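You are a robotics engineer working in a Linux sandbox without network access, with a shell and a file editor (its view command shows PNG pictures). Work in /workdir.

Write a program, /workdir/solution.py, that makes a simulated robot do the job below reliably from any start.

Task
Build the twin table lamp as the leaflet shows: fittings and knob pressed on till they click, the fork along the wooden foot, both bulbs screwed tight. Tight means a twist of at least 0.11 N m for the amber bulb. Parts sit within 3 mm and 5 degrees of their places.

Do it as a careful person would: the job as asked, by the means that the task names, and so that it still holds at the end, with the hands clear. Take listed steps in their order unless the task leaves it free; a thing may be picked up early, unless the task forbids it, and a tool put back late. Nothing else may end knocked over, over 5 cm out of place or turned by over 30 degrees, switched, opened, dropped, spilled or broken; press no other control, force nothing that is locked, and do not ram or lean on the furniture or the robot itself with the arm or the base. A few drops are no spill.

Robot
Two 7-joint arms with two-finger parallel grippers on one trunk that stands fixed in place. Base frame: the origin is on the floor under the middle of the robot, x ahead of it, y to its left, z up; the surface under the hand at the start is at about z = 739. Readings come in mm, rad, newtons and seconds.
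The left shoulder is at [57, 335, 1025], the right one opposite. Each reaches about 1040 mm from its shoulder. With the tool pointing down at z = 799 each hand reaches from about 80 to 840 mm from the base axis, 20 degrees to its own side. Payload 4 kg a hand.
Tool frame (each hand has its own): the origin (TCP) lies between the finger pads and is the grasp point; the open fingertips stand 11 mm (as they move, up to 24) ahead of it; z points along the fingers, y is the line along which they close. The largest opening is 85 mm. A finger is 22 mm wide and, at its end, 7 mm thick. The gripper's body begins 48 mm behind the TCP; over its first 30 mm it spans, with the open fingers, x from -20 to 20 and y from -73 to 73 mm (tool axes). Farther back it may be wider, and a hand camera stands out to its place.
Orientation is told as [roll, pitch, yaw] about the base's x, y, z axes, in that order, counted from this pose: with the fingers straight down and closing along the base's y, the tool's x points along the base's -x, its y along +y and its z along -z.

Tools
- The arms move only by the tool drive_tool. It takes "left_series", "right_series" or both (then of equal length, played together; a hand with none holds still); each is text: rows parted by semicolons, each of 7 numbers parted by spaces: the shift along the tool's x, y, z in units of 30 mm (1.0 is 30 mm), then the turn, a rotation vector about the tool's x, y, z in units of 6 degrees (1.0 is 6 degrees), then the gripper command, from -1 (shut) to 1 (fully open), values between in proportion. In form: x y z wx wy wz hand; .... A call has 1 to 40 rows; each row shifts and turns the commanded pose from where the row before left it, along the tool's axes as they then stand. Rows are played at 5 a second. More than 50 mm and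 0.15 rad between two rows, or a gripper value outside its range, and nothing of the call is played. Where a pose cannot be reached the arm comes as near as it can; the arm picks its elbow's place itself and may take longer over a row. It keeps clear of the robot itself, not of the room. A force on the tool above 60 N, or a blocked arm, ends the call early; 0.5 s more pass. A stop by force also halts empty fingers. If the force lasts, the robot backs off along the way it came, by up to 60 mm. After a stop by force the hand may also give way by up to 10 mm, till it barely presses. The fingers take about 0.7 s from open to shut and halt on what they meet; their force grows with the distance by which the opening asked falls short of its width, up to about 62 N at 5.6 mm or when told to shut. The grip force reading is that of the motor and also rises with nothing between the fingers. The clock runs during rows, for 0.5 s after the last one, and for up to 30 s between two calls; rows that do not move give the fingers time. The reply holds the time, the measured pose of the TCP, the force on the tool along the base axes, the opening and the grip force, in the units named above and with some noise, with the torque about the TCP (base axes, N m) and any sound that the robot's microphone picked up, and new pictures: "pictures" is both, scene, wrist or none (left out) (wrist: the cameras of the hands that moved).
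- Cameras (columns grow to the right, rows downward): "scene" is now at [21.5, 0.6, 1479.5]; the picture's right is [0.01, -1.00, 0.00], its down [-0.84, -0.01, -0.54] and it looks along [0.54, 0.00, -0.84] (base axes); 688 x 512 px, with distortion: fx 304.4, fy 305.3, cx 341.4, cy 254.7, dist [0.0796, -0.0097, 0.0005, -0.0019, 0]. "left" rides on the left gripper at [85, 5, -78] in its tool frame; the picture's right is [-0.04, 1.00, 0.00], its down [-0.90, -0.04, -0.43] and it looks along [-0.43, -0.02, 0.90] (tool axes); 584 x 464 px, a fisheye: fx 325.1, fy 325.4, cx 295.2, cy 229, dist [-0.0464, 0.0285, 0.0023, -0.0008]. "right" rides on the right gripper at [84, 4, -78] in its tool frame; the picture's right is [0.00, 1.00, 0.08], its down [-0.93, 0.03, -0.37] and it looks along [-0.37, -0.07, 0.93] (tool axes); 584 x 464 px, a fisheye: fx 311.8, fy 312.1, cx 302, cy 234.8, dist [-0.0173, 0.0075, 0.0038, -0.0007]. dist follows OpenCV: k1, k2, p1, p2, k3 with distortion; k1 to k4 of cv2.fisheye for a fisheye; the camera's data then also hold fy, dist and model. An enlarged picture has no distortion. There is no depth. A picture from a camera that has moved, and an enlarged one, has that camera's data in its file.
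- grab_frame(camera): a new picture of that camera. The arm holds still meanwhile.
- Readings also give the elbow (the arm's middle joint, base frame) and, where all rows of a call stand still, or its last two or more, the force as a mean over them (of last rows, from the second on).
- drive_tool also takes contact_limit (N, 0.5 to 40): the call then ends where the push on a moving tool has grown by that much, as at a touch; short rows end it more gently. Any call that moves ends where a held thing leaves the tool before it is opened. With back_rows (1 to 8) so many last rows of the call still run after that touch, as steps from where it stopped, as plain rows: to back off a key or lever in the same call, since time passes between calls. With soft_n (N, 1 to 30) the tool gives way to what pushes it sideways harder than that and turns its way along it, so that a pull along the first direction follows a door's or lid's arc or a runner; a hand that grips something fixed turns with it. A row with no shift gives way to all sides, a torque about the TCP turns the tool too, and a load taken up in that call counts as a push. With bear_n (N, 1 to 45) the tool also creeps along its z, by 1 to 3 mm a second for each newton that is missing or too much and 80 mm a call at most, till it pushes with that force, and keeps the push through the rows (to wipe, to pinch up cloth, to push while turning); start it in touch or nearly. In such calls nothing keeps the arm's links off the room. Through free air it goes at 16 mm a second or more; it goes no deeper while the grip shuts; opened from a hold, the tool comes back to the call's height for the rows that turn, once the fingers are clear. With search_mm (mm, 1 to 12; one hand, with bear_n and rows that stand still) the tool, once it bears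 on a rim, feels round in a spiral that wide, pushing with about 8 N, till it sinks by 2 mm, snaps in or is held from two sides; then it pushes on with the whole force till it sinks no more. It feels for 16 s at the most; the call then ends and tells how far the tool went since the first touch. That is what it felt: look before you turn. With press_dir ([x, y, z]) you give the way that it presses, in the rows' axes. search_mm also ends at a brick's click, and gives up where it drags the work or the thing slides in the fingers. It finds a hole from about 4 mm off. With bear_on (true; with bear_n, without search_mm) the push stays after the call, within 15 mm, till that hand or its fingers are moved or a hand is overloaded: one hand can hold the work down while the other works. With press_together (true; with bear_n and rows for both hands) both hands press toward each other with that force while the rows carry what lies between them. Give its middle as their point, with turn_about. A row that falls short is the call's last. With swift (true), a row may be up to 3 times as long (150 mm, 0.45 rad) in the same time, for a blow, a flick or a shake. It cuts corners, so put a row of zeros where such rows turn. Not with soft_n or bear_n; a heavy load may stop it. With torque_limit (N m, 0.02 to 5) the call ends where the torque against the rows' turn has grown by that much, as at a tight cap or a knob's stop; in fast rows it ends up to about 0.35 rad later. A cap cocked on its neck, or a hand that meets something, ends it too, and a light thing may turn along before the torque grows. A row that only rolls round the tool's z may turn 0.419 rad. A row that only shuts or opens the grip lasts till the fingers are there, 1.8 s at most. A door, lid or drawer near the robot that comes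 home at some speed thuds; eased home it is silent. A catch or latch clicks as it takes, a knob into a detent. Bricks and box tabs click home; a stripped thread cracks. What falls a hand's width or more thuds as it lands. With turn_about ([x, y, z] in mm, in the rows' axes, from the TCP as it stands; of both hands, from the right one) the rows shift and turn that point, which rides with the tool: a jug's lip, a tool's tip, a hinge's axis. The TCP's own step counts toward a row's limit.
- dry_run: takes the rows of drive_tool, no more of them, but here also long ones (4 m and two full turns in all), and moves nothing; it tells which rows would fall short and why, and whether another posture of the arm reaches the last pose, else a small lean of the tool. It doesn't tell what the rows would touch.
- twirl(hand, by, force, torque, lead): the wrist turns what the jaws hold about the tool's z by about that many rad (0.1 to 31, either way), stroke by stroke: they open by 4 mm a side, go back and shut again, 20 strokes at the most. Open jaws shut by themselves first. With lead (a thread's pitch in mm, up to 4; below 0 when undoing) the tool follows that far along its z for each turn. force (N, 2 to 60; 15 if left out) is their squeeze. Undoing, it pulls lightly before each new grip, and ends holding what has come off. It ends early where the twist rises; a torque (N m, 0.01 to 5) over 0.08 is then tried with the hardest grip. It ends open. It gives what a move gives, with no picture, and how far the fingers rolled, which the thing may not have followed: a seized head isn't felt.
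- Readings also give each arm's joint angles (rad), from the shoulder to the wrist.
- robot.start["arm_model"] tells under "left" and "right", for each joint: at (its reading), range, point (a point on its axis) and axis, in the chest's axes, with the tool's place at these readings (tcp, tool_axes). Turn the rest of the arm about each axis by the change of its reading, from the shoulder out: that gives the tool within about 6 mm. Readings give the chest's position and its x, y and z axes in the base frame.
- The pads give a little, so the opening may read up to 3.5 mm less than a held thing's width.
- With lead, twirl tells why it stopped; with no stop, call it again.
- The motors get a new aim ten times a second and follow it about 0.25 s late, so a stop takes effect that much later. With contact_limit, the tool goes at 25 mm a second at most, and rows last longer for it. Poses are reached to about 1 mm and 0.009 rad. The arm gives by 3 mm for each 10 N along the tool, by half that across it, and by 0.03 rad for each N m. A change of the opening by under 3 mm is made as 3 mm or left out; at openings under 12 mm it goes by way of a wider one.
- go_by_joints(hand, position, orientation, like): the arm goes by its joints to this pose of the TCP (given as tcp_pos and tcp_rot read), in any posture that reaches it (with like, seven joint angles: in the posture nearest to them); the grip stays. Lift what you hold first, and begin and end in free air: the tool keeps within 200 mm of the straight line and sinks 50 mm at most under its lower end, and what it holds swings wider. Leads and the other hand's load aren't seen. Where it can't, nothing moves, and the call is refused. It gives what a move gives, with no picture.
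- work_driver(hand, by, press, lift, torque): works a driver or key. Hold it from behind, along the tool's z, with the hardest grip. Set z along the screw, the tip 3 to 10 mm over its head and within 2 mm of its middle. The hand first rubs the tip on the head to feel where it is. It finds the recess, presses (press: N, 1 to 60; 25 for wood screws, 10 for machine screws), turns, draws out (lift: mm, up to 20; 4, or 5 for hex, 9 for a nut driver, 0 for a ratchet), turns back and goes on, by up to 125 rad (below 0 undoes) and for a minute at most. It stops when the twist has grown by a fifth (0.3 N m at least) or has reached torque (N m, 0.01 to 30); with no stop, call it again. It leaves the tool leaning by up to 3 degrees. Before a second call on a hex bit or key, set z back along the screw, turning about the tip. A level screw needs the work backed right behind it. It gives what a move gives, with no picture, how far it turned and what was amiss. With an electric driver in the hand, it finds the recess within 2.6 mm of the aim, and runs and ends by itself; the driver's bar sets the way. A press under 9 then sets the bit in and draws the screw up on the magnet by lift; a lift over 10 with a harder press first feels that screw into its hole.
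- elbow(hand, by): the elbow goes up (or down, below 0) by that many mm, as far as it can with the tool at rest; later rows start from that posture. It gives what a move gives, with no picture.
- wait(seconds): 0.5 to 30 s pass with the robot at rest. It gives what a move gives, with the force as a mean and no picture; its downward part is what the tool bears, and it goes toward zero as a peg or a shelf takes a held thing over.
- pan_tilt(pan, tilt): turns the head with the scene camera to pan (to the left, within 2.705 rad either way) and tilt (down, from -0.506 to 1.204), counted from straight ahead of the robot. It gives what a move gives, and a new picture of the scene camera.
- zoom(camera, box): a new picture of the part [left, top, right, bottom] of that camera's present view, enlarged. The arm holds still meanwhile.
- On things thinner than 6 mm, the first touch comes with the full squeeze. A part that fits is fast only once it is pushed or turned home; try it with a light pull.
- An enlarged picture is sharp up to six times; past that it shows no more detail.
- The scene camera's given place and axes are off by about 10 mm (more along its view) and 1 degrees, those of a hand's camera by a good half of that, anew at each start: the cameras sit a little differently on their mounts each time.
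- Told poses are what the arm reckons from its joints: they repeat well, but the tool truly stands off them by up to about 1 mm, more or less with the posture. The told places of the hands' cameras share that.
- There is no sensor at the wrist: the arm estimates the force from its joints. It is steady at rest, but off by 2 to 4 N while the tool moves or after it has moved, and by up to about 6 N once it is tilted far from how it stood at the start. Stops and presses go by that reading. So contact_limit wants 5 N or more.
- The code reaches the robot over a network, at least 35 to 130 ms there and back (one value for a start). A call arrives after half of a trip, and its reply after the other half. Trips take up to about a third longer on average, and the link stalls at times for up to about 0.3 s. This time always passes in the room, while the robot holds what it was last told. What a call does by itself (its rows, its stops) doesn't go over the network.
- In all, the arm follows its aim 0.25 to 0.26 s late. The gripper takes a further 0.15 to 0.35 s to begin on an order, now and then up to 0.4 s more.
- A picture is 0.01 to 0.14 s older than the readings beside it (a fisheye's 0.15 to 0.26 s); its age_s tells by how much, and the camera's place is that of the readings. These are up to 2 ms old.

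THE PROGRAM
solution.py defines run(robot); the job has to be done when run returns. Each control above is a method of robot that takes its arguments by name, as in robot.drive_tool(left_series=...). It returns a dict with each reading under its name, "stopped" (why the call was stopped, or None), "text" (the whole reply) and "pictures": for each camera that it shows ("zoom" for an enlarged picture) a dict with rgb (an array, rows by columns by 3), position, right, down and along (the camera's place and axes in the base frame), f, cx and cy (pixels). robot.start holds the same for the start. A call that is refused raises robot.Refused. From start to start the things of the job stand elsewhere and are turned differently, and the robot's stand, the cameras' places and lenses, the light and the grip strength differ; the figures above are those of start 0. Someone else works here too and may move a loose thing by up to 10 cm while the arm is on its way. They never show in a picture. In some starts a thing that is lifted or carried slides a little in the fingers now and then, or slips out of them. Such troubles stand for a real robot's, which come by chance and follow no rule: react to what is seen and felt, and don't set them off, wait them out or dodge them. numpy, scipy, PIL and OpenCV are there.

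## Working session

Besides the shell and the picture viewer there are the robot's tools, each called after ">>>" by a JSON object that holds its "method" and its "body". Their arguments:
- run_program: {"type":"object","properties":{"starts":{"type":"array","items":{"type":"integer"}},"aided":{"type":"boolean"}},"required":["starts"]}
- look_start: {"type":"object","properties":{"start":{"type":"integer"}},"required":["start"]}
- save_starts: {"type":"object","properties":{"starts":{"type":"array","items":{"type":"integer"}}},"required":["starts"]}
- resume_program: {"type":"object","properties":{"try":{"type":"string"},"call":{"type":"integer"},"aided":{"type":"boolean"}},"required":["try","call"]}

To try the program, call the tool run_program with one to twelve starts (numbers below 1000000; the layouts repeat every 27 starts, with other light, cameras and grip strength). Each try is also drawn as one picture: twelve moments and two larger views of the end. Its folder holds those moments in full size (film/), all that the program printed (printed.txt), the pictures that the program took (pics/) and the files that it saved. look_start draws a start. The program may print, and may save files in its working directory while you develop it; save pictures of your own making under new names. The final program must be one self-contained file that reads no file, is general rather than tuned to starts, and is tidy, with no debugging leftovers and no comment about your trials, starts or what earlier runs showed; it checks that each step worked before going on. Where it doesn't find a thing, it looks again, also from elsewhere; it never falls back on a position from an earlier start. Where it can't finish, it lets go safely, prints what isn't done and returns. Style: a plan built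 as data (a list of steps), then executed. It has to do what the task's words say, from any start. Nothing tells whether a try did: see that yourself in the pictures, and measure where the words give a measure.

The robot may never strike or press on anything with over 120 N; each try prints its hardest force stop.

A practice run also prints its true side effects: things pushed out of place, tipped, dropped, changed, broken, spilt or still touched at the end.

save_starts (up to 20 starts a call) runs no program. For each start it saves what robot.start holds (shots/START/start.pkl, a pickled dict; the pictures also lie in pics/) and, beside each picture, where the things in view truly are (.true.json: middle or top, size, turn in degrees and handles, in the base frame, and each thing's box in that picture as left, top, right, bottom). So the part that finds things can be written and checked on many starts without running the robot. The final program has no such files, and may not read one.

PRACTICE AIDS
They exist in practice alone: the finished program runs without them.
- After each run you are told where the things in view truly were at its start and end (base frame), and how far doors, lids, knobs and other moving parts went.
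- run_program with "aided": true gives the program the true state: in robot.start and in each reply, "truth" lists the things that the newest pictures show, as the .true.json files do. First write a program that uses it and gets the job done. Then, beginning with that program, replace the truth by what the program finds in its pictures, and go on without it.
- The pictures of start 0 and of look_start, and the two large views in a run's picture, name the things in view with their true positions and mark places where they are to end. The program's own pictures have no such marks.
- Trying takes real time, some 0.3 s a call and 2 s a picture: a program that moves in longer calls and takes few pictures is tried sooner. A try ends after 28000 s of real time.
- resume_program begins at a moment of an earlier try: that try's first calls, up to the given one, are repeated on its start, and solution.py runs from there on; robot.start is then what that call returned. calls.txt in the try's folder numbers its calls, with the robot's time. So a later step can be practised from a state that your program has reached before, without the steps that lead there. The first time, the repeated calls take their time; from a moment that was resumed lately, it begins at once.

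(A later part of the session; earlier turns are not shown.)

>>> {"method": "run_program", "body": {"starts": [0,1,2,3,31,5,6,7,8,9,10,11], "aided": true}}

```text
start 0: the program ran to its end; ended at 104 s after 57 calls; force stops 0; side effects: none; picture: runs/013_start0/film.png
truly, at the start (base frame, mm): wooden lamp foot middle [354.0, 72.0, 766.0], turned 49.0 degrees; drilled pipe shade middle [580.0, 73.0, 772.0], turned -175.0 degrees; drilled pipe shade middle [591.0, 199.0, 772.0], turned 179.0 degrees; black dimmer knob middle [698.0, -43.0, 748.0], turned 87.0 degrees; white stem pipe middle [512.0, 232.0, 777.0], turned -114.0 degrees; grey pipe fork middle [742.0, 101.0, 790.0], turned -73.0 degrees; red end cap middle [654.0, 145.0, 749.0], turned -53.0 degrees; black lamp holder middle [741.0, -167.0, 762.0], turned -96.0 degrees; amber bulb middle [608.0, -259.0, 753.0], turned -73.0 degrees; black lamp holder middle [494.0, -152.0, 762.0], turned 49.0 degrees; amber bulb middle [715.0, -95.0, 753.0], turned 179.0 degrees; four-hole block middle [592.0, -121.0, 749.0], turned -58.0 degrees; opal bulb middle [637.0, 282.0, 770.0], turned -141.0 degrees; blue gland nut middle [574.0, 361.0, 763.0], turned -141.0 degrees; white cable gland middle [605.0, 323.0, 759.0], turned -141.0 degrees; drilled parts block middle [605.0, 323.0, 750.0], turned -141.0 degrees
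truly, at the end (base frame, mm): wooden lamp foot middle [354.0, 72.0, 766.0], turned 49.0 degrees; drilled pipe shade middle [580.0, 73.0, 772.0], turned -175.0 degrees; drilled pipe shade middle [591.0, 199.0, 772.0], turned 179.0 degrees; black dimmer knob middle [698.0, -43.0, 748.0], turned 87.0 degrees; white stem pipe middle [512.0, 232.0, 777.0], turned -114.0 degrees; grey pipe fork middle [742.0, 101.0, 790.0], turned -73.0 degrees; red end cap middle [654.0, 145.0, 749.0], turned -53.0 degrees; black lamp holder middle [741.0, -167.0, 762.0], turned -96.0 degrees; amber bulb middle [608.0, -259.0, 753.0], turned -73.0 degrees; black lamp holder middle [494.0, -152.0, 762.0], turned 49.0 degrees; amber bulb middle [715.0, -95.0, 753.0], turned 179.0 degrees; cream lamp holder middle [576.0, 474.0, 758.0], turned -47.0 degrees; blue gland nut middle [574.0, 361.0, 763.0], turned -141.0 degrees

start 1: the program ran to its end; ended at 104 s after 57 calls; force stops 0; side effects: none; picture: runs/013_start1/film.png
truly, at the start (base frame, mm): wooden lamp foot middle [523.0, -19.0, 770.0], turned 10.0 degrees; drilled pipe shade middle [609.0, 164.0, 776.0], turned -119.0 degrees; drilled pipe shade middle [767.0, 223.0, 776.0], turned -137.0 degrees; black dimmer knob middle [616.0, 241.0, 751.0], turned 19.0 degrees; white stem pipe middle [627.0, 109.0, 781.0], turned -62.0 degrees; grey pipe fork middle [703.0, 24.0, 788.0], turned -67.0 degrees; red end cap middle [802.0, 51.0, 752.0], turned 50.0 degrees; black lamp holder middle [503.0, -253.0, 765.0], turned 154.0 degrees; amber bulb middle [711.0, -353.0, 756.0], turned -74.0 degrees; black lamp holder middle [499.0, -131.0, 765.0], turned 50.0 degrees; amber bulb middle [749.0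, -225.0, 756.0], turned -120.0 degrees; four-hole block middle [622.0, -216.0, 752.0], turned -96.0 degrees; blue gland nut middle [611.0, 303.0, 766.0], turned -96.0 degrees; white cable gland middle [660.0, 298.0, 762.0], turned -96.0 degrees; drilled parts block middle [660.0, 298.0, 754.0], turned -96.0 degrees; peg block middle [718.0, 40.0, 761.0], turned -115.0 degrees
truly, at the end (base frame, mm): wooden lamp foot middle [523.0, -19.0, 770.0], turned 10.0 degrees; drilled pipe shade middle [609.0, 164.0, 776.0], turned -119.0 degrees; drilled pipe shade middle [767.0, 223.0, 776.0], turned -137.0 degrees; black dimmer knob middle [616.0, 241.0, 751.0], turned 19.0 degrees; white stem pipe middle [627.0, 109.0, 781.0], turned -62.0 degrees; grey pipe fork middle [703.0, 24.0, 788.0], turned -67.0 degrees; red end cap middle [802.0, 51.0, 752.0], turned 50.0 degrees; black lamp holder middle [503.0, -253.0, 765.0], turned 154.0 degrees; amber bulb middle [711.0, -353.0, 756.0], turned -74.0 degrees; black lamp holder middle [499.0, -131.0, 765.0], turned 50.0 degrees; amber bulb middle [749.0, -225.0, 756.0], turned -120.0 degrees

start 2: the program ran to its end; ended at 106 s after 57 calls; force stops 0; side effects: none; picture: runs/013_start2/film.png
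truly, at the start (base frame, mm): wooden lamp foot middle [598.0, 7.0, 761.0], turned -87.0 degrees; drilled pipe shade middle [753.0, 242.0, 767.0], turned -80.0 degrees; drilled pipe shade middle [565.0, 219.0, 767.0], turned 50.0 degrees; black dimmer knob middle [519.0, -300.0, 743.0], turned 56.0 degrees; white stem pipe middle [479.0, 116.0, 772.0], turned -108.0 degrees; grey pipe fork middle [777.0, 58.0, 785.0], turned -149.0 degrees; red end cap middle [625.0, 208.0, 744.0], turned 3.0 degrees; black lamp holder middle [472.0, -27.0, 757.0], turned -61.0 degrees; amber bulb middle [779.0, -237.0, 748.0], turned 170.0 degrees; black lamp holder middle [528.0, -166.0, 757.0], turned 7.0 degrees; amber bulb middle [680.0, 64.0, 748.0], turned 118.0 degrees; opal bulb middle [612.0, 291.0, 765.0], turned -118.0 degrees; blue gland nut middle [523.0, 339.0, 758.0], turned -118.0 degrees; white cable gland middle [566.0, 316.0, 754.0], turned -118.0 degrees; drilled parts block middle [566.0, 316.0, 745.0], turned -118.0 degrees; cream lamp holder middle [561.0, 413.0, 753.0], turned -95.0 degrees
truly, at the end (base frame, mm): wooden lamp foot middle [598.0, 7.0, 761.0], turned -87.0 degrees; drilled pipe shade middle [753.0, 242.0, 767.0], turned -80.0 degrees; drilled pipe shade middle [565.0, 219.0, 767.0], turned 50.0 degrees; black dimmer knob middle [519.0, -300.0, 743.0], turned 56.0 degrees; white stem pipe middle [479.0, 116.0, 772.0], turned -108.0 degrees; grey pipe fork middle [777.0, 58.0, 785.0], turned -149.0 degrees; red end cap middle [625.0, 208.0, 744.0], turned 3.0 degrees; black lamp holder middle [472.0, -27.0, 757.0], turned -61.0 degrees; amber bulb middle [779.0, -237.0, 748.0], turned 170.0 degrees; black lamp holder middle [528.0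, -166.0, 757.0], turned 7.0 degrees; amber bulb middle [680.0, 64.0, 748.0], turned 118.0 degrees; blue gland nut middle [523.0, 339.0, 758.0], turned -118.0 degrees; cream lamp holder middle [561.0, 413.0, 753.0], turned -95.0 degrees; white cable gland middle [566.0, 316.0, 754.0], turned -118.0 degrees; drilled parts block middle [566.0, 316.0, 745.0], turned -118.0 degrees

start 3: the program ran to its end; ended at 104 s after 57 calls; force stops 0; side effects: none; picture: runs/013_start3/film.png
truly, at the start (base frame, mm): wooden lamp foot middle [585.0, 84.0, 765.0], turned -80.0 degrees; drilled pipe shade middle [653.0, 303.0, 771.0], turned -18.0 degrees; drilled pipe shade middle [724.0, 315.0, 771.0], turned -71.0 degrees; black dimmer knob middle [676.0, 147.0, 747.0], turned -117.0 degrees; white stem pipe middle [572.0, 243.0, 776.0], turned -86.0 degrees; grey pipe fork middle [757.0, 121.0, 789.0], turned -72.0 degrees; red end cap middle [715.0, -186.0, 748.0], turned 36.0 degrees; black lamp holder middle [364.0, -122.0, 761.0], turned -87.0 degrees; amber bulb middle [740.0, -84.0, 752.0], turned -152.0 degrees; black lamp holder middle [438.0, -19.0, 761.0], turned -50.0 degrees; amber bulb middle [516.0, -185.0, 752.0], turned -56.0 degrees; opal bulb middle [595.0, 399.0, 769.0], turned -104.0 degrees; white cable gland middle [545.0, 412.0, 758.0], turned -104.0 degrees; blue gland nut middle [497.0, 424.0, 762.0], turned -104.0 degrees; drilled parts block middle [545.0, 412.0, 750.0], turned -104.0 degrees; four-hole block middle [604.0, -85.0, 748.0], turned -81.0 degrees
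truly, at the end (base frame, mm): wooden lamp foot middle [585.0, 84.0, 765.0], turned -80.0 degrees; drilled pipe shade middle [653.0, 303.0, 771.0], turned -18.0 degrees; drilled pipe shade middle [724.0, 315.0, 771.0], turned -71.0 degrees; black dimmer knob middle [676.0, 147.0, 747.0], turned -117.0 degrees; white stem pipe middle [572.0, 243.0, 776.0], turned -86.0 degrees; grey pipe fork middle [757.0, 121.0, 789.0], turned -72.0 degrees; red end cap middle [715.0, -186.0, 748.0], turned 36.0 degrees; black lamp holder middle [364.0, -122.0, 761.0], turned -87.0 degrees; amber bulb middle [740.0, -84.0, 752.0], turned -152.0 degrees; black lamp holder middle [438.0, -19.0, 761.0], turned -50.0 degrees; amber bulb middle [516.0, -185.0, 752.0], turned -56.0 degrees; blue gland nut middle [497.0, 424.0, 762.0], turned -104.0 degrees; cream lamp holder middle [513.0, 509.0, 757.0], turned -97.0 degrees; white cable gland middle [545.0, 412.0, 758.0], turned -104.0 degrees; drilled parts block middle [545.0, 412.0, 750.0], turned -104.0 degrees; opal bulb middle [595.0, 399.0, 769.0], turned -104.0 degrees

start 31: the program ran to its end; ended at 104 s after 57 calls; force stops 0; side effects: none; picture: runs/013_start31/film.png
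truly, at the start (base frame, mm): wooden lamp foot middle [489.0, -75.0, 771.0], turned -179.0 degrees; drilled pipe shade middle [488.0, 148.0, 777.0], turned 102.0 degrees; drilled pipe shade middle [724.0, 201.0, 777.0], turned 35.0 degrees; black dimmer knob middle [699.0, -366.0, 751.0], turned 22.0 degrees; white stem pipe middle [569.0, 69.0, 782.0], turned -71.0 degrees; grey pipe fork middle [740.0, -33.0, 796.0], turned -101.0 degrees; red end cap middle [646.0, -144.0, 752.0], turned -77.0 degrees; black lamp holder middle [426.0, -325.0, 766.0], turned -156.0 degrees; amber bulb middle [655.0, 2.0, 757.0], turned 148.0 degrees; black lamp holder middle [607.0, -342.0, 767.0], turned -119.0 degrees; amber bulb middle [747.0, -162.0, 757.0], turned 62.0 degrees; blue gland nut middle [529.0, 265.0, 767.0], turned -106.0 degrees; white cable gland middle [579.0, 252.0, 763.0], turned -106.0 degrees; opal bulb middle [632.0, 237.0, 775.0], turned -106.0 degrees; drilled parts block middle [579.0, 252.0, 754.0], turned -106.0 degrees; cream lamp holder middle [483.0, 329.0, 762.0], turned -84.0 degrees
truly, at the end (base frame, mm): wooden lamp foot middle [489.0, -75.0, 771.0], turned -179.0 degrees; drilled pipe shade middle [488.0, 148.0, 777.0], turned 102.0 degrees; drilled pipe shade middle [724.0, 201.0, 777.0], turned 35.0 degrees; black dimmer knob middle [699.0, -366.0, 751.0], turned 22.0 degrees; white stem pipe middle [569.0, 69.0, 782.0], turned -71.0 degrees; grey pipe fork middle [740.0, -33.0, 796.0], turned -101.0 degrees; red end cap middle [646.0, -144.0, 752.0], turned -77.0 degrees; black lamp holder middle [426.0, -325.0, 766.0], turned -156.0 degrees; amber bulb middle [655.0, 2.0, 757.0], turned 148.0 degrees; black lamp holder middle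 [607.0, -342.0, 767.0], turned -119.0 degrees; amber bulb middle [747.0, -162.0, 757.0], turned 62.0 degrees; cream lamp holder middle [483.0, 329.0, 762.0], turned -84.0 degrees; blue gland nut middle [529.0, 265.0, 767.0], turned -106.0 degrees

start 5: the program ran to its end; ended at 104 s after 57 calls; force stops 0; side effects: none; picture: runs/013_start5/film.png
truly, at the start (base frame, mm): wooden lamp foot middle [531.0, 33.0, 763.0], turned 84.0 degrees; drilled pipe shade middle [504.0, 184.0, 769.0], turned -51.0 degrees; drilled pipe shade middle [675.0, -17.0, 769.0], turned -34.0 degrees; black dimmer knob middle [592.0, 250.0, 745.0], turned 42.0 degrees; white stem pipe middle [643.0, 45.0, 774.0], turned -62.0 degrees; grey pipe fork middle [755.0, 91.0, 787.0], turned 0.0 degrees; red end cap middle [726.0, -118.0, 746.0], turned -155.0 degrees; black lamp holder middle [813.0, -274.0, 759.0], turned -4.0 degrees; amber bulb middle [669.0, 148.0, 750.0], turned 157.0 degrees; black lamp holder middle [540.0, -281.0, 759.0], turned 109.0 degrees; amber bulb middle [495.0, -129.0, 750.0], turned -170.0 degrees; blue gland nut middle [610.0, 350.0, 760.0], turned -140.0 degrees; opal bulb middle [675.0, 273.0, 767.0], turned -140.0 degrees; white cable gland middle [642.0, 313.0, 756.0], turned -140.0 degrees; four-hole block middle [653.0, -205.0, 745.0], turned -107.0 degrees; cream lamp holder middle [546.0, 416.0, 755.0], turned -49.0 degrees
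truly, at the end (base frame, mm): wooden lamp foot middle [531.0, 33.0, 763.0], turned 84.0 degrees; drilled pipe shade middle [504.0, 184.0, 769.0], turned -51.0 degrees; drilled pipe shade middle [675.0, -17.0, 769.0], turned -34.0 degrees; black dimmer knob middle [592.0, 250.0, 745.0], turned 42.0 degrees; white stem pipe middle [643.0, 45.0, 774.0], turned -62.0 degrees; grey pipe fork middle [755.0, 91.0, 787.0], turned 0.0 degrees; red end cap middle [726.0, -118.0, 746.0], turned -155.0 degrees; black lamp holder middle [813.0, -274.0, 759.0], turned -4.0 degrees; amber bulb middle [669.0, 148.0, 750.0], turned 157.0 degrees; black lamp holder middle [540.0, -281.0, 759.0], turned 109.0 degrees; amber bulb middle [495.0, -129.0, 750.0], turned -170.0 degrees; cream lamp holder middle [546.0, 416.0, 755.0], turned -49.0 degrees

start 6: the program ran to its end; ended at 107 s after 57 calls; force stops 0; side effects: none; picture: runs/013_start6/film.png
truly, at the start (base frame, mm): wooden lamp foot middle [597.0, 17.0, 767.0], turned -91.0 degrees; drilled pipe shade middle [660.0, 168.0, 773.0], turned 96.0 degrees; drilled pipe shade middle [763.0, 199.0, 773.0], turned 47.0 degrees; black dimmer knob middle [734.0, -77.0, 749.0], turned 139.0 degrees; white stem pipe middle [467.0, 147.0, 778.0], turned -131.0 degrees; grey pipe fork middle [745.0, 79.0, 785.0], turned 151.0 degrees; red end cap middle [630.0, 276.0, 750.0], turned -141.0 degrees; black lamp holder middle [456.0, 64.0, 763.0], turned 180.0 degrees; amber bulb middle [411.0, -11.0, 754.0], turned 162.0 degrees; black lamp holder middle [601.0, -280.0, 763.0], turned -39.0 degrees; amber bulb middle [742.0, -240.0, 754.0], turned 6.0 degrees; blue gland nut middle [530.0, 289.0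, 764.0], turned -60.0 degrees; white cable gland middle [572.0, 314.0, 760.0], turned -60.0 degrees; opal bulb middle [616.0, 340.0, 771.0], turned -60.0 degrees; four-hole block middle [591.0, -174.0, 750.0], turned -92.0 degrees; drilled parts block middle [572.0, 314.0, 752.0], turned -60.0 degrees
truly, at the end (base frame, mm): wooden lamp foot middle [597.0, 17.0, 767.0], turned -91.0 degrees; drilled pipe shade middle [660.0, 168.0, 773.0], turned 96.0 degrees; drilled pipe shade middle [763.0, 199.0, 773.0], turned 47.0 degrees; black dimmer knob middle [734.0, -77.0, 749.0], turned 139.0 degrees; white stem pipe middle [467.0, 147.0, 778.0], turned -131.0 degrees; grey pipe fork middle [745.0, 79.0, 785.0], turned 151.0 degrees; red end cap middle [630.0, 276.0, 750.0], turned -141.0 degrees; black lamp holder middle [456.0, 64.0, 763.0], turned 180.0 degrees; amber bulb middle [411.0, -11.0, 754.0], turned 162.0 degrees; black lamp holder middle [601.0, -280.0, 763.0], turned -39.0 degrees; amber bulb middle [742.0, -240.0, 754.0], turned 6.0 degrees; cream lamp holder middle [570.0, 402.0, 759.0], turned -119.0 degrees; blue gland nut middle [530.0, 289.0, 764.0], turned -60.0 degrees; white cable gland middle [572.0, 314.0, 760.0], turned -60.0 degrees; drilled parts block middle [572.0, 314.0, 752.0], turned -60.0 degrees; opal bulb middle [616.0, 340.0, 771.0], turned -60.0 degrees

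start 7: the program ran to its end; ended at 105 s after 57 calls; force stops 0; side effects: none; picture: runs/013_start7/film.png
truly, at the start (base frame, mm): wooden lamp foot middle [426.0, 59.0, 760.0], turned -87.0 degrees; drilled pipe shade middle [341.0, 248.0, 766.0], turned -122.0 degrees; drilled pipe shade middle [581.0, -12.0, 766.0], turned -176.0 degrees; black dimmer knob middle [672.0, 189.0, 742.0], turned -167.0 degrees; white stem pipe middle [474.0, 193.0, 771.0], turned -135.0 degrees; grey pipe fork middle [688.0, 64.0, 785.0], turned -103.0 degrees; red end cap middle [606.0, 115.0, 743.0], turned -110.0 degrees; black lamp holder middle [716.0, -125.0, 756.0], turned -137.0 degrees; amber bulb middle [404.0, -124.0, 747.0], turned 166.0 degrees; black lamp holder middle [494.0, -243.0, 756.0], turned -25.0 degrees; amber bulb middle [706.0, -235.0, 747.0], turned -93.0 degrees; opal bulb middle [587.0, 334.0, 764.0], turned -105.0 degrees; blue gland nut middle [487.0, 361.0, 757.0], turned -105.0 degrees; white cable gland middle [536.0, 348.0, 753.0], turned -105.0 degrees; drilled parts block middle [536.0, 348.0, 744.0], turned -105.0 degrees; four-hole block middle [552.0, -136.0, 742.0], turned -114.0 degrees
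truly, at the end (base frame, mm): wooden lamp foot middle [426.0, 59.0, 760.0], turned -87.0 degrees; drilled pipe shade middle [341.0, 248.0, 766.0], turned -122.0 degrees; drilled pipe shade middle [581.0, -12.0, 766.0], turned -176.0 degrees; black dimmer knob middle [672.0, 189.0, 742.0], turned -167.0 degrees; white stem pipe middle [474.0, 193.0, 771.0], turned -135.0 degrees; grey pipe fork middle [688.0, 64.0, 785.0], turned -103.0 degrees; red end cap middle [606.0, 115.0, 743.0], turned -110.0 degrees; black lamp holder middle [716.0, -125.0, 756.0], turned -137.0 degrees; amber bulb middle [404.0, -124.0, 747.0], turned 166.0 degrees; black lamp holder middle [494.0, -243.0, 756.0], turned -25.0 degrees; amber bulb middle [706.0, -235.0, 747.0], turned -93.0 degrees; cream lamp holder middle [501.0, 478.0, 752.0], turned -97.0 degrees; blue gland nut middle [487.0, 361.0, 757.0], turned -105.0 degrees; white cable gland middle [536.0, 348.0, 753.0], turned -105.0 degrees; drilled parts block middle [536.0, 348.0, 744.0], turned -105.0 degrees; opal bulb middle [587.0, 334.0, 764.0], turned -105.0 degrees

start 8: the program ran to its end; ended at 104 s after 57 calls; force stops 0; side effects: none; picture: runs/013_start8/film.png
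truly, at the start (base frame, mm): wooden lamp foot middle [577.0, 51.0, 769.0], turned -90.0 degrees; drilled pipe shade middle [709.0, 197.0, 775.0], turned -158.0 degrees; drilled pipe shade middle [460.0, 112.0, 775.0], turned -79.0 degrees; black dimmer knob middle [372.0, 148.0, 750.0], turned -79.0 degrees; white stem pipe middle [416.0, 62.0, 780.0], turned -76.0 degrees; grey pipe fork middle [729.0, 53.0, 793.0], turned -105.0 degrees; red end cap middle [659.0, 26.0, 751.0], turned -113.0 degrees; black lamp holder middle [700.0, -94.0, 764.0], turned -94.0 degrees; amber bulb middle [612.0, 190.0, 755.0], turned 28.0 degrees; black lamp holder middle [462.0, -107.0, 764.0], turned 123.0 degrees; amber bulb middle [736.0, -172.0, 755.0], turned -154.0 degrees; blue gland nut middle [495.0, 317.0, 765.0], turned -62.0 degrees; four-hole block middle [589.0, -183.0, 751.0], turned 40.0 degrees; white cable gland middle [540.0, 340.0, 762.0], turned -62.0 degrees; drilled parts block middle [540.0, 340.0, 753.0], turned -62.0 degrees; opal bulb middle [587.0, 365.0, 773.0], turned -62.0 degrees
truly, at the end (base frame, mm): wooden lamp foot middle [577.0, 51.0, 769.0], turned -90.0 degrees; drilled pipe shade middle [709.0, 197.0, 775.0], turned -158.0 degrees; drilled pipe shade middle [460.0, 112.0, 775.0], turned -79.0 degrees; black dimmer knob middle [372.0, 148.0, 750.0], turned -79.0 degrees; white stem pipe middle [416.0, 62.0, 780.0], turned -76.0 degrees; grey pipe fork middle [729.0, 53.0, 793.0], turned -105.0 degrees; red end cap middle [659.0, 26.0, 751.0], turned -113.0 degrees; black lamp holder middle [700.0, -94.0, 764.0], turned -94.0 degrees; amber bulb middle [612.0, 190.0, 755.0], turned 28.0 degrees; black lamp holder middle [462.0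, -107.0, 764.0], turned 123.0 degrees; amber bulb middle [736.0, -172.0, 755.0], turned -154.0 degrees; blue gland nut middle [495.0, 317.0, 765.0], turned -62.0 degrees; cream lamp holder middle [550.0, 459.0, 761.0], turned -91.0 degrees; white cable gland middle [540.0, 340.0, 762.0], turned -62.0 degrees; drilled parts block middle [540.0, 340.0, 753.0], turned -62.0 degrees; opal bulb middle [587.0, 365.0, 773.0], turned -62.0 degrees

start 9: the program ran to its end; ended at 104 s after 57 calls; force stops 0; side effects: none; picture: runs/013_start9/film.png
truly, at the start (base frame, mm): wooden lamp foot middle [565.0, 57.0, 767.0], turned -175.0 degrees; drilled pipe shade middle [611.0, 296.0, 773.0], turned -39.0 degrees; drilled pipe shade middle [728.0, 161.0, 773.0], turned 149.0 degrees; black dimmer knob middle [698.0, 15.0, 749.0], turned -74.0 degrees; white stem pipe middle [650.0, 144.0, 778.0], turned -95.0 degrees; grey pipe fork middle [805.0, 44.0, 791.0], turned -86.0 degrees; red end cap middle [701.0, 267.0, 750.0], turned 171.0 degrees; black lamp holder middle [525.0, -89.0, 763.0], turned 170.0 degrees; amber bulb middle [685.0, -67.0, 754.0], turned -82.0 degrees; black lamp holder middle [592.0, -179.0, 763.0], turned -132.0 degrees; amber bulb middle [705.0, -233.0, 754.0], turned 180.0 degrees; blue gland nut middle [580.0, 371.0, 764.0], turned -90.0 degrees; white cable gland middle [630.0, 370.0, 760.0], turned -90.0 degrees; drilled parts block middle [630.0, 370.0, 751.0], turned -90.0 degrees; cream lamp holder middle [573.0, 443.0, 759.0], turned -108.0 degrees; opal bulb middle [682.0, 370.0, 771.0], turned -90.0 degrees
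truly, at the end (base frame, mm): wooden lamp foot middle [565.0, 57.0, 767.0], turned -175.0 degrees; drilled pipe shade middle [611.0, 296.0, 773.0], turned -39.0 degrees; drilled pipe shade middle [728.0, 161.0, 773.0], turned 149.0 degrees; black dimmer knob middle [698.0, 15.0, 749.0], turned -74.0 degrees; white stem pipe middle [650.0, 144.0, 778.0], turned -95.0 degrees; grey pipe fork middle [805.0, 44.0, 791.0], turned -86.0 degrees; red end cap middle [701.0, 267.0, 750.0], turned 171.0 degrees; black lamp holder middle [525.0, -89.0, 763.0], turned 170.0 degrees; amber bulb middle [685.0, -67.0, 754.0], turned -82.0 degrees; black lamp holder middle [592.0, -179.0, 763.0], turned -132.0 degrees; amber bulb middle [705.0, -233.0, 754.0], turned 180.0 degrees; cream lamp holder middle [573.0, 443.0, 759.0], turned -108.0 degrees; blue gland nut middle [580.0, 371.0, 764.0], turned -90.0 degrees

start 10: the program ran to its end; ended at 107 s after 57 calls; force stops 0; side effects: none; picture: runs/013_start10/film.png
truly, at the start (base frame, mm): wooden lamp foot middle [552.0, 29.0, 760.0], turned -36.0 degrees; drilled pipe shade middle [419.0, 168.0, 767.0], turned -83.0 degrees; drilled pipe shade middle [720.0, 196.0, 767.0], turned -53.0 degrees; black dimmer knob middle [751.0, -61.0, 743.0], turned -168.0 degrees; white stem pipe middle [565.0, 203.0, 771.0], turned -59.0 degrees; grey pipe fork middle [725.0, 98.0, 779.0], turned 61.0 degrees; red end cap middle [548.0, 273.0, 743.0], turned -165.0 degrees; black lamp holder middle [489.0, -186.0, 756.0], turned -139.0 degrees; amber bulb middle [780.0, -238.0, 747.0], turned 148.0 degrees; black lamp holder middle [771.0, -139.0, 756.0], turned 164.0 degrees; amber bulb middle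 [707.0, -253.0, 747.0], turned -61.0 degrees; blue gland nut middle [512.0, 359.0, 757.0], turned -96.0 degrees; opal bulb middle [611.0, 348.0, 765.0], turned -96.0 degrees; white cable gland middle [560.0, 354.0, 753.0], turned -96.0 degrees; drilled parts block middle [560.0, 354.0, 745.0], turned -96.0 degrees; cream lamp holder middle [474.0, 429.0, 753.0], turned -75.0 degrees
truly, at the end (base frame, mm): wooden lamp foot middle [552.0, 29.0, 760.0], turned -36.0 degrees; drilled pipe shade middle [419.0, 168.0, 767.0], turned -83.0 degrees; drilled pipe shade middle [720.0, 196.0, 767.0], turned -53.0 degrees; black dimmer knob middle [751.0, -61.0, 743.0], turned -168.0 degrees; white stem pipe middle [565.0, 203.0, 771.0], turned -59.0 degrees; grey pipe fork middle [725.0, 98.0, 779.0], turned 61.0 degrees; red end cap middle [548.0, 273.0, 743.0], turned -165.0 degrees; black lamp holder middle [489.0, -186.0, 756.0], turned -139.0 degrees; amber bulb middle [780.0, -238.0, 747.0], turned 148.0 degrees; black lamp holder middle [771.0, -139.0, 756.0], turned 164.0 degrees; amber bulb middle [707.0, -253.0, 747.0], turned -61.0 degrees; cream lamp holder middle [474.0, 429.0, 753.0], turned -75.0 degrees; blue gland nut middle [512.0, 359.0, 757.0], turned -96.0 degrees; white cable gland middle [560.0, 354.0, 753.0], turned -96.0 degrees; drilled parts block middle [560.0, 354.0, 745.0], turned -96.0 degrees; opal bulb middle [611.0, 348.0, 765.0], turned -96.0 degrees

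start 11: the program ran to its end; ended at 107 s after 57 calls; force stops 0; side effects: none; picture: runs/013_start11/film.png
truly, at the start (base frame, mm): wooden lamp foot middle [420.0, -77.0, 758.0], turned 145.0 degrees; drilled pipe shade middle [368.0, 201.0, 765.0], turned -40.0 degrees; drilled pipe shade middle [465.0, 129.0, 765.0], turned 98.0 degrees; black dimmer knob middle [621.0, -5.0, 740.0], turned 78.0 degrees; white stem pipe middle [553.0, 65.0, 769.0], turned -102.0 degrees; grey pipe fork middle [659.0, 138.0, 783.0], turned 9.0 degrees; red end cap middle [626.0, -128.0, 741.0], turned -179.0 degrees; black lamp holder middle [657.0, -337.0, 754.0], turned -2.0 degrees; amber bulb middle [718.0, -261.0, 745.0], turned -50.0 degrees; black lamp holder middle [444.0, -246.0, 754.0], turned -66.0 degrees; amber bulb middle [579.0, -29.0, 745.0], turned -37.0 degrees; blue gland nut middle [532.0, 280.0, 755.0], turned -82.0 degrees; four-hole block middle [593.0, -225.0, 741.0], turned -88.0 degrees; white cable gland middle [581.0, 287.0, 751.0], turned -82.0 degrees; drilled parts block middle [581.0, 287.0, 743.0], turned -82.0 degrees; opal bulb middle [633.0, 295.0, 763.0], turned -82.0 degrees
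truly, at the end (base frame, mm): wooden lamp foot middle [420.0, -77.0, 758.0], turned 145.0 degrees; drilled pipe shade middle [368.0, 201.0, 765.0], turned -40.0 degrees; drilled pipe shade middle [465.0, 129.0, 765.0], turned 98.0 degrees; black dimmer knob middle [621.0, -5.0, 740.0], turned 78.0 degrees; white stem pipe middle [553.0, 65.0, 769.0], turned -102.0 degrees; grey pipe fork middle [659.0, 138.0, 783.0], turned 9.0 degrees; red end cap middle [626.0, -128.0, 741.0], turned -179.0 degrees; black lamp holder middle [657.0, -337.0, 754.0], turned -2.0 degrees; amber bulb middle [718.0, -261.0, 745.0], turned -50.0 degrees; black lamp holder middle [444.0, -246.0, 754.0], turned -66.0 degrees; amber bulb middle [579.0, -29.0, 745.0], turned -37.0 degrees; cream lamp holder middle [542.0, 367.0, 750.0], turned -119.0 degrees; blue gland nut middle [532.0, 280.0, 755.0], turned -82.0 degrees; slim shade jar middle [650.0, 451.0, 774.0], turned -40.0 degrees
```

```bash
cd /workdir; ls runs; grep -h -c . runs/01[3-9]*/log.txt runs/02*/log.txt | tr '\n' ' '; grep -E 'reach|stopped' runs/01[3-9]*/log.txt runs/02*/log.txt | cut -c1-330; df -h /workdir | tail -1; du -sh runs
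```

```text
002_start4
003_start4
004_start1
005_start4
006_start4
007_start4
008_start4
009_start4
010_start4
011_start4
012_start4
013_start0
013_start1
013_start10
013_start11
013_start2
013_start3
013_start31
013_start5
013_start6
013_start7
013_start8
013_start9
45 45 45 45 45 45 45 45 45 45 45 45 /dev/vda        252G  1.9G   80G   3% /
501M	runsgrep: runs/02*/log.txt: No such file or directory
grep: runs/02*/log.txt: No such file or directory
```

```bash
cd /workdir && ls && wc -l src/*.py exp/*.py tools/*
```

```text
exp
pics
runs
shots
solution.py
src
start0
tools
   16 src/00_head.py
   88 src/10_geometry.py
  170 src/20_solids.py
   43 src/25_parts.py
   84 src/30_view.py
   83 src/40_fit.py
   42 src/50_hand.py
  143 src/60_robot.py
   61 exp/base0.py
   31 exp/cal1.py
   21 exp/dbg.py
   14 exp/e1.py
   22 exp/e2.py
   26 exp/e3.py
   27 exp/e4.py
   38 exp/e5.py
   23 exp/e6.py
   20 exp/e7.py
   19 exp/e8.py
   12 exp/m1.py
   14 exp/m2.py
   33 exp/ph.py
   32 tools/dev.py
    1 tools/lg.sh
   16 tools/mont.py
    7 tools/truth.py
 1086 total
```

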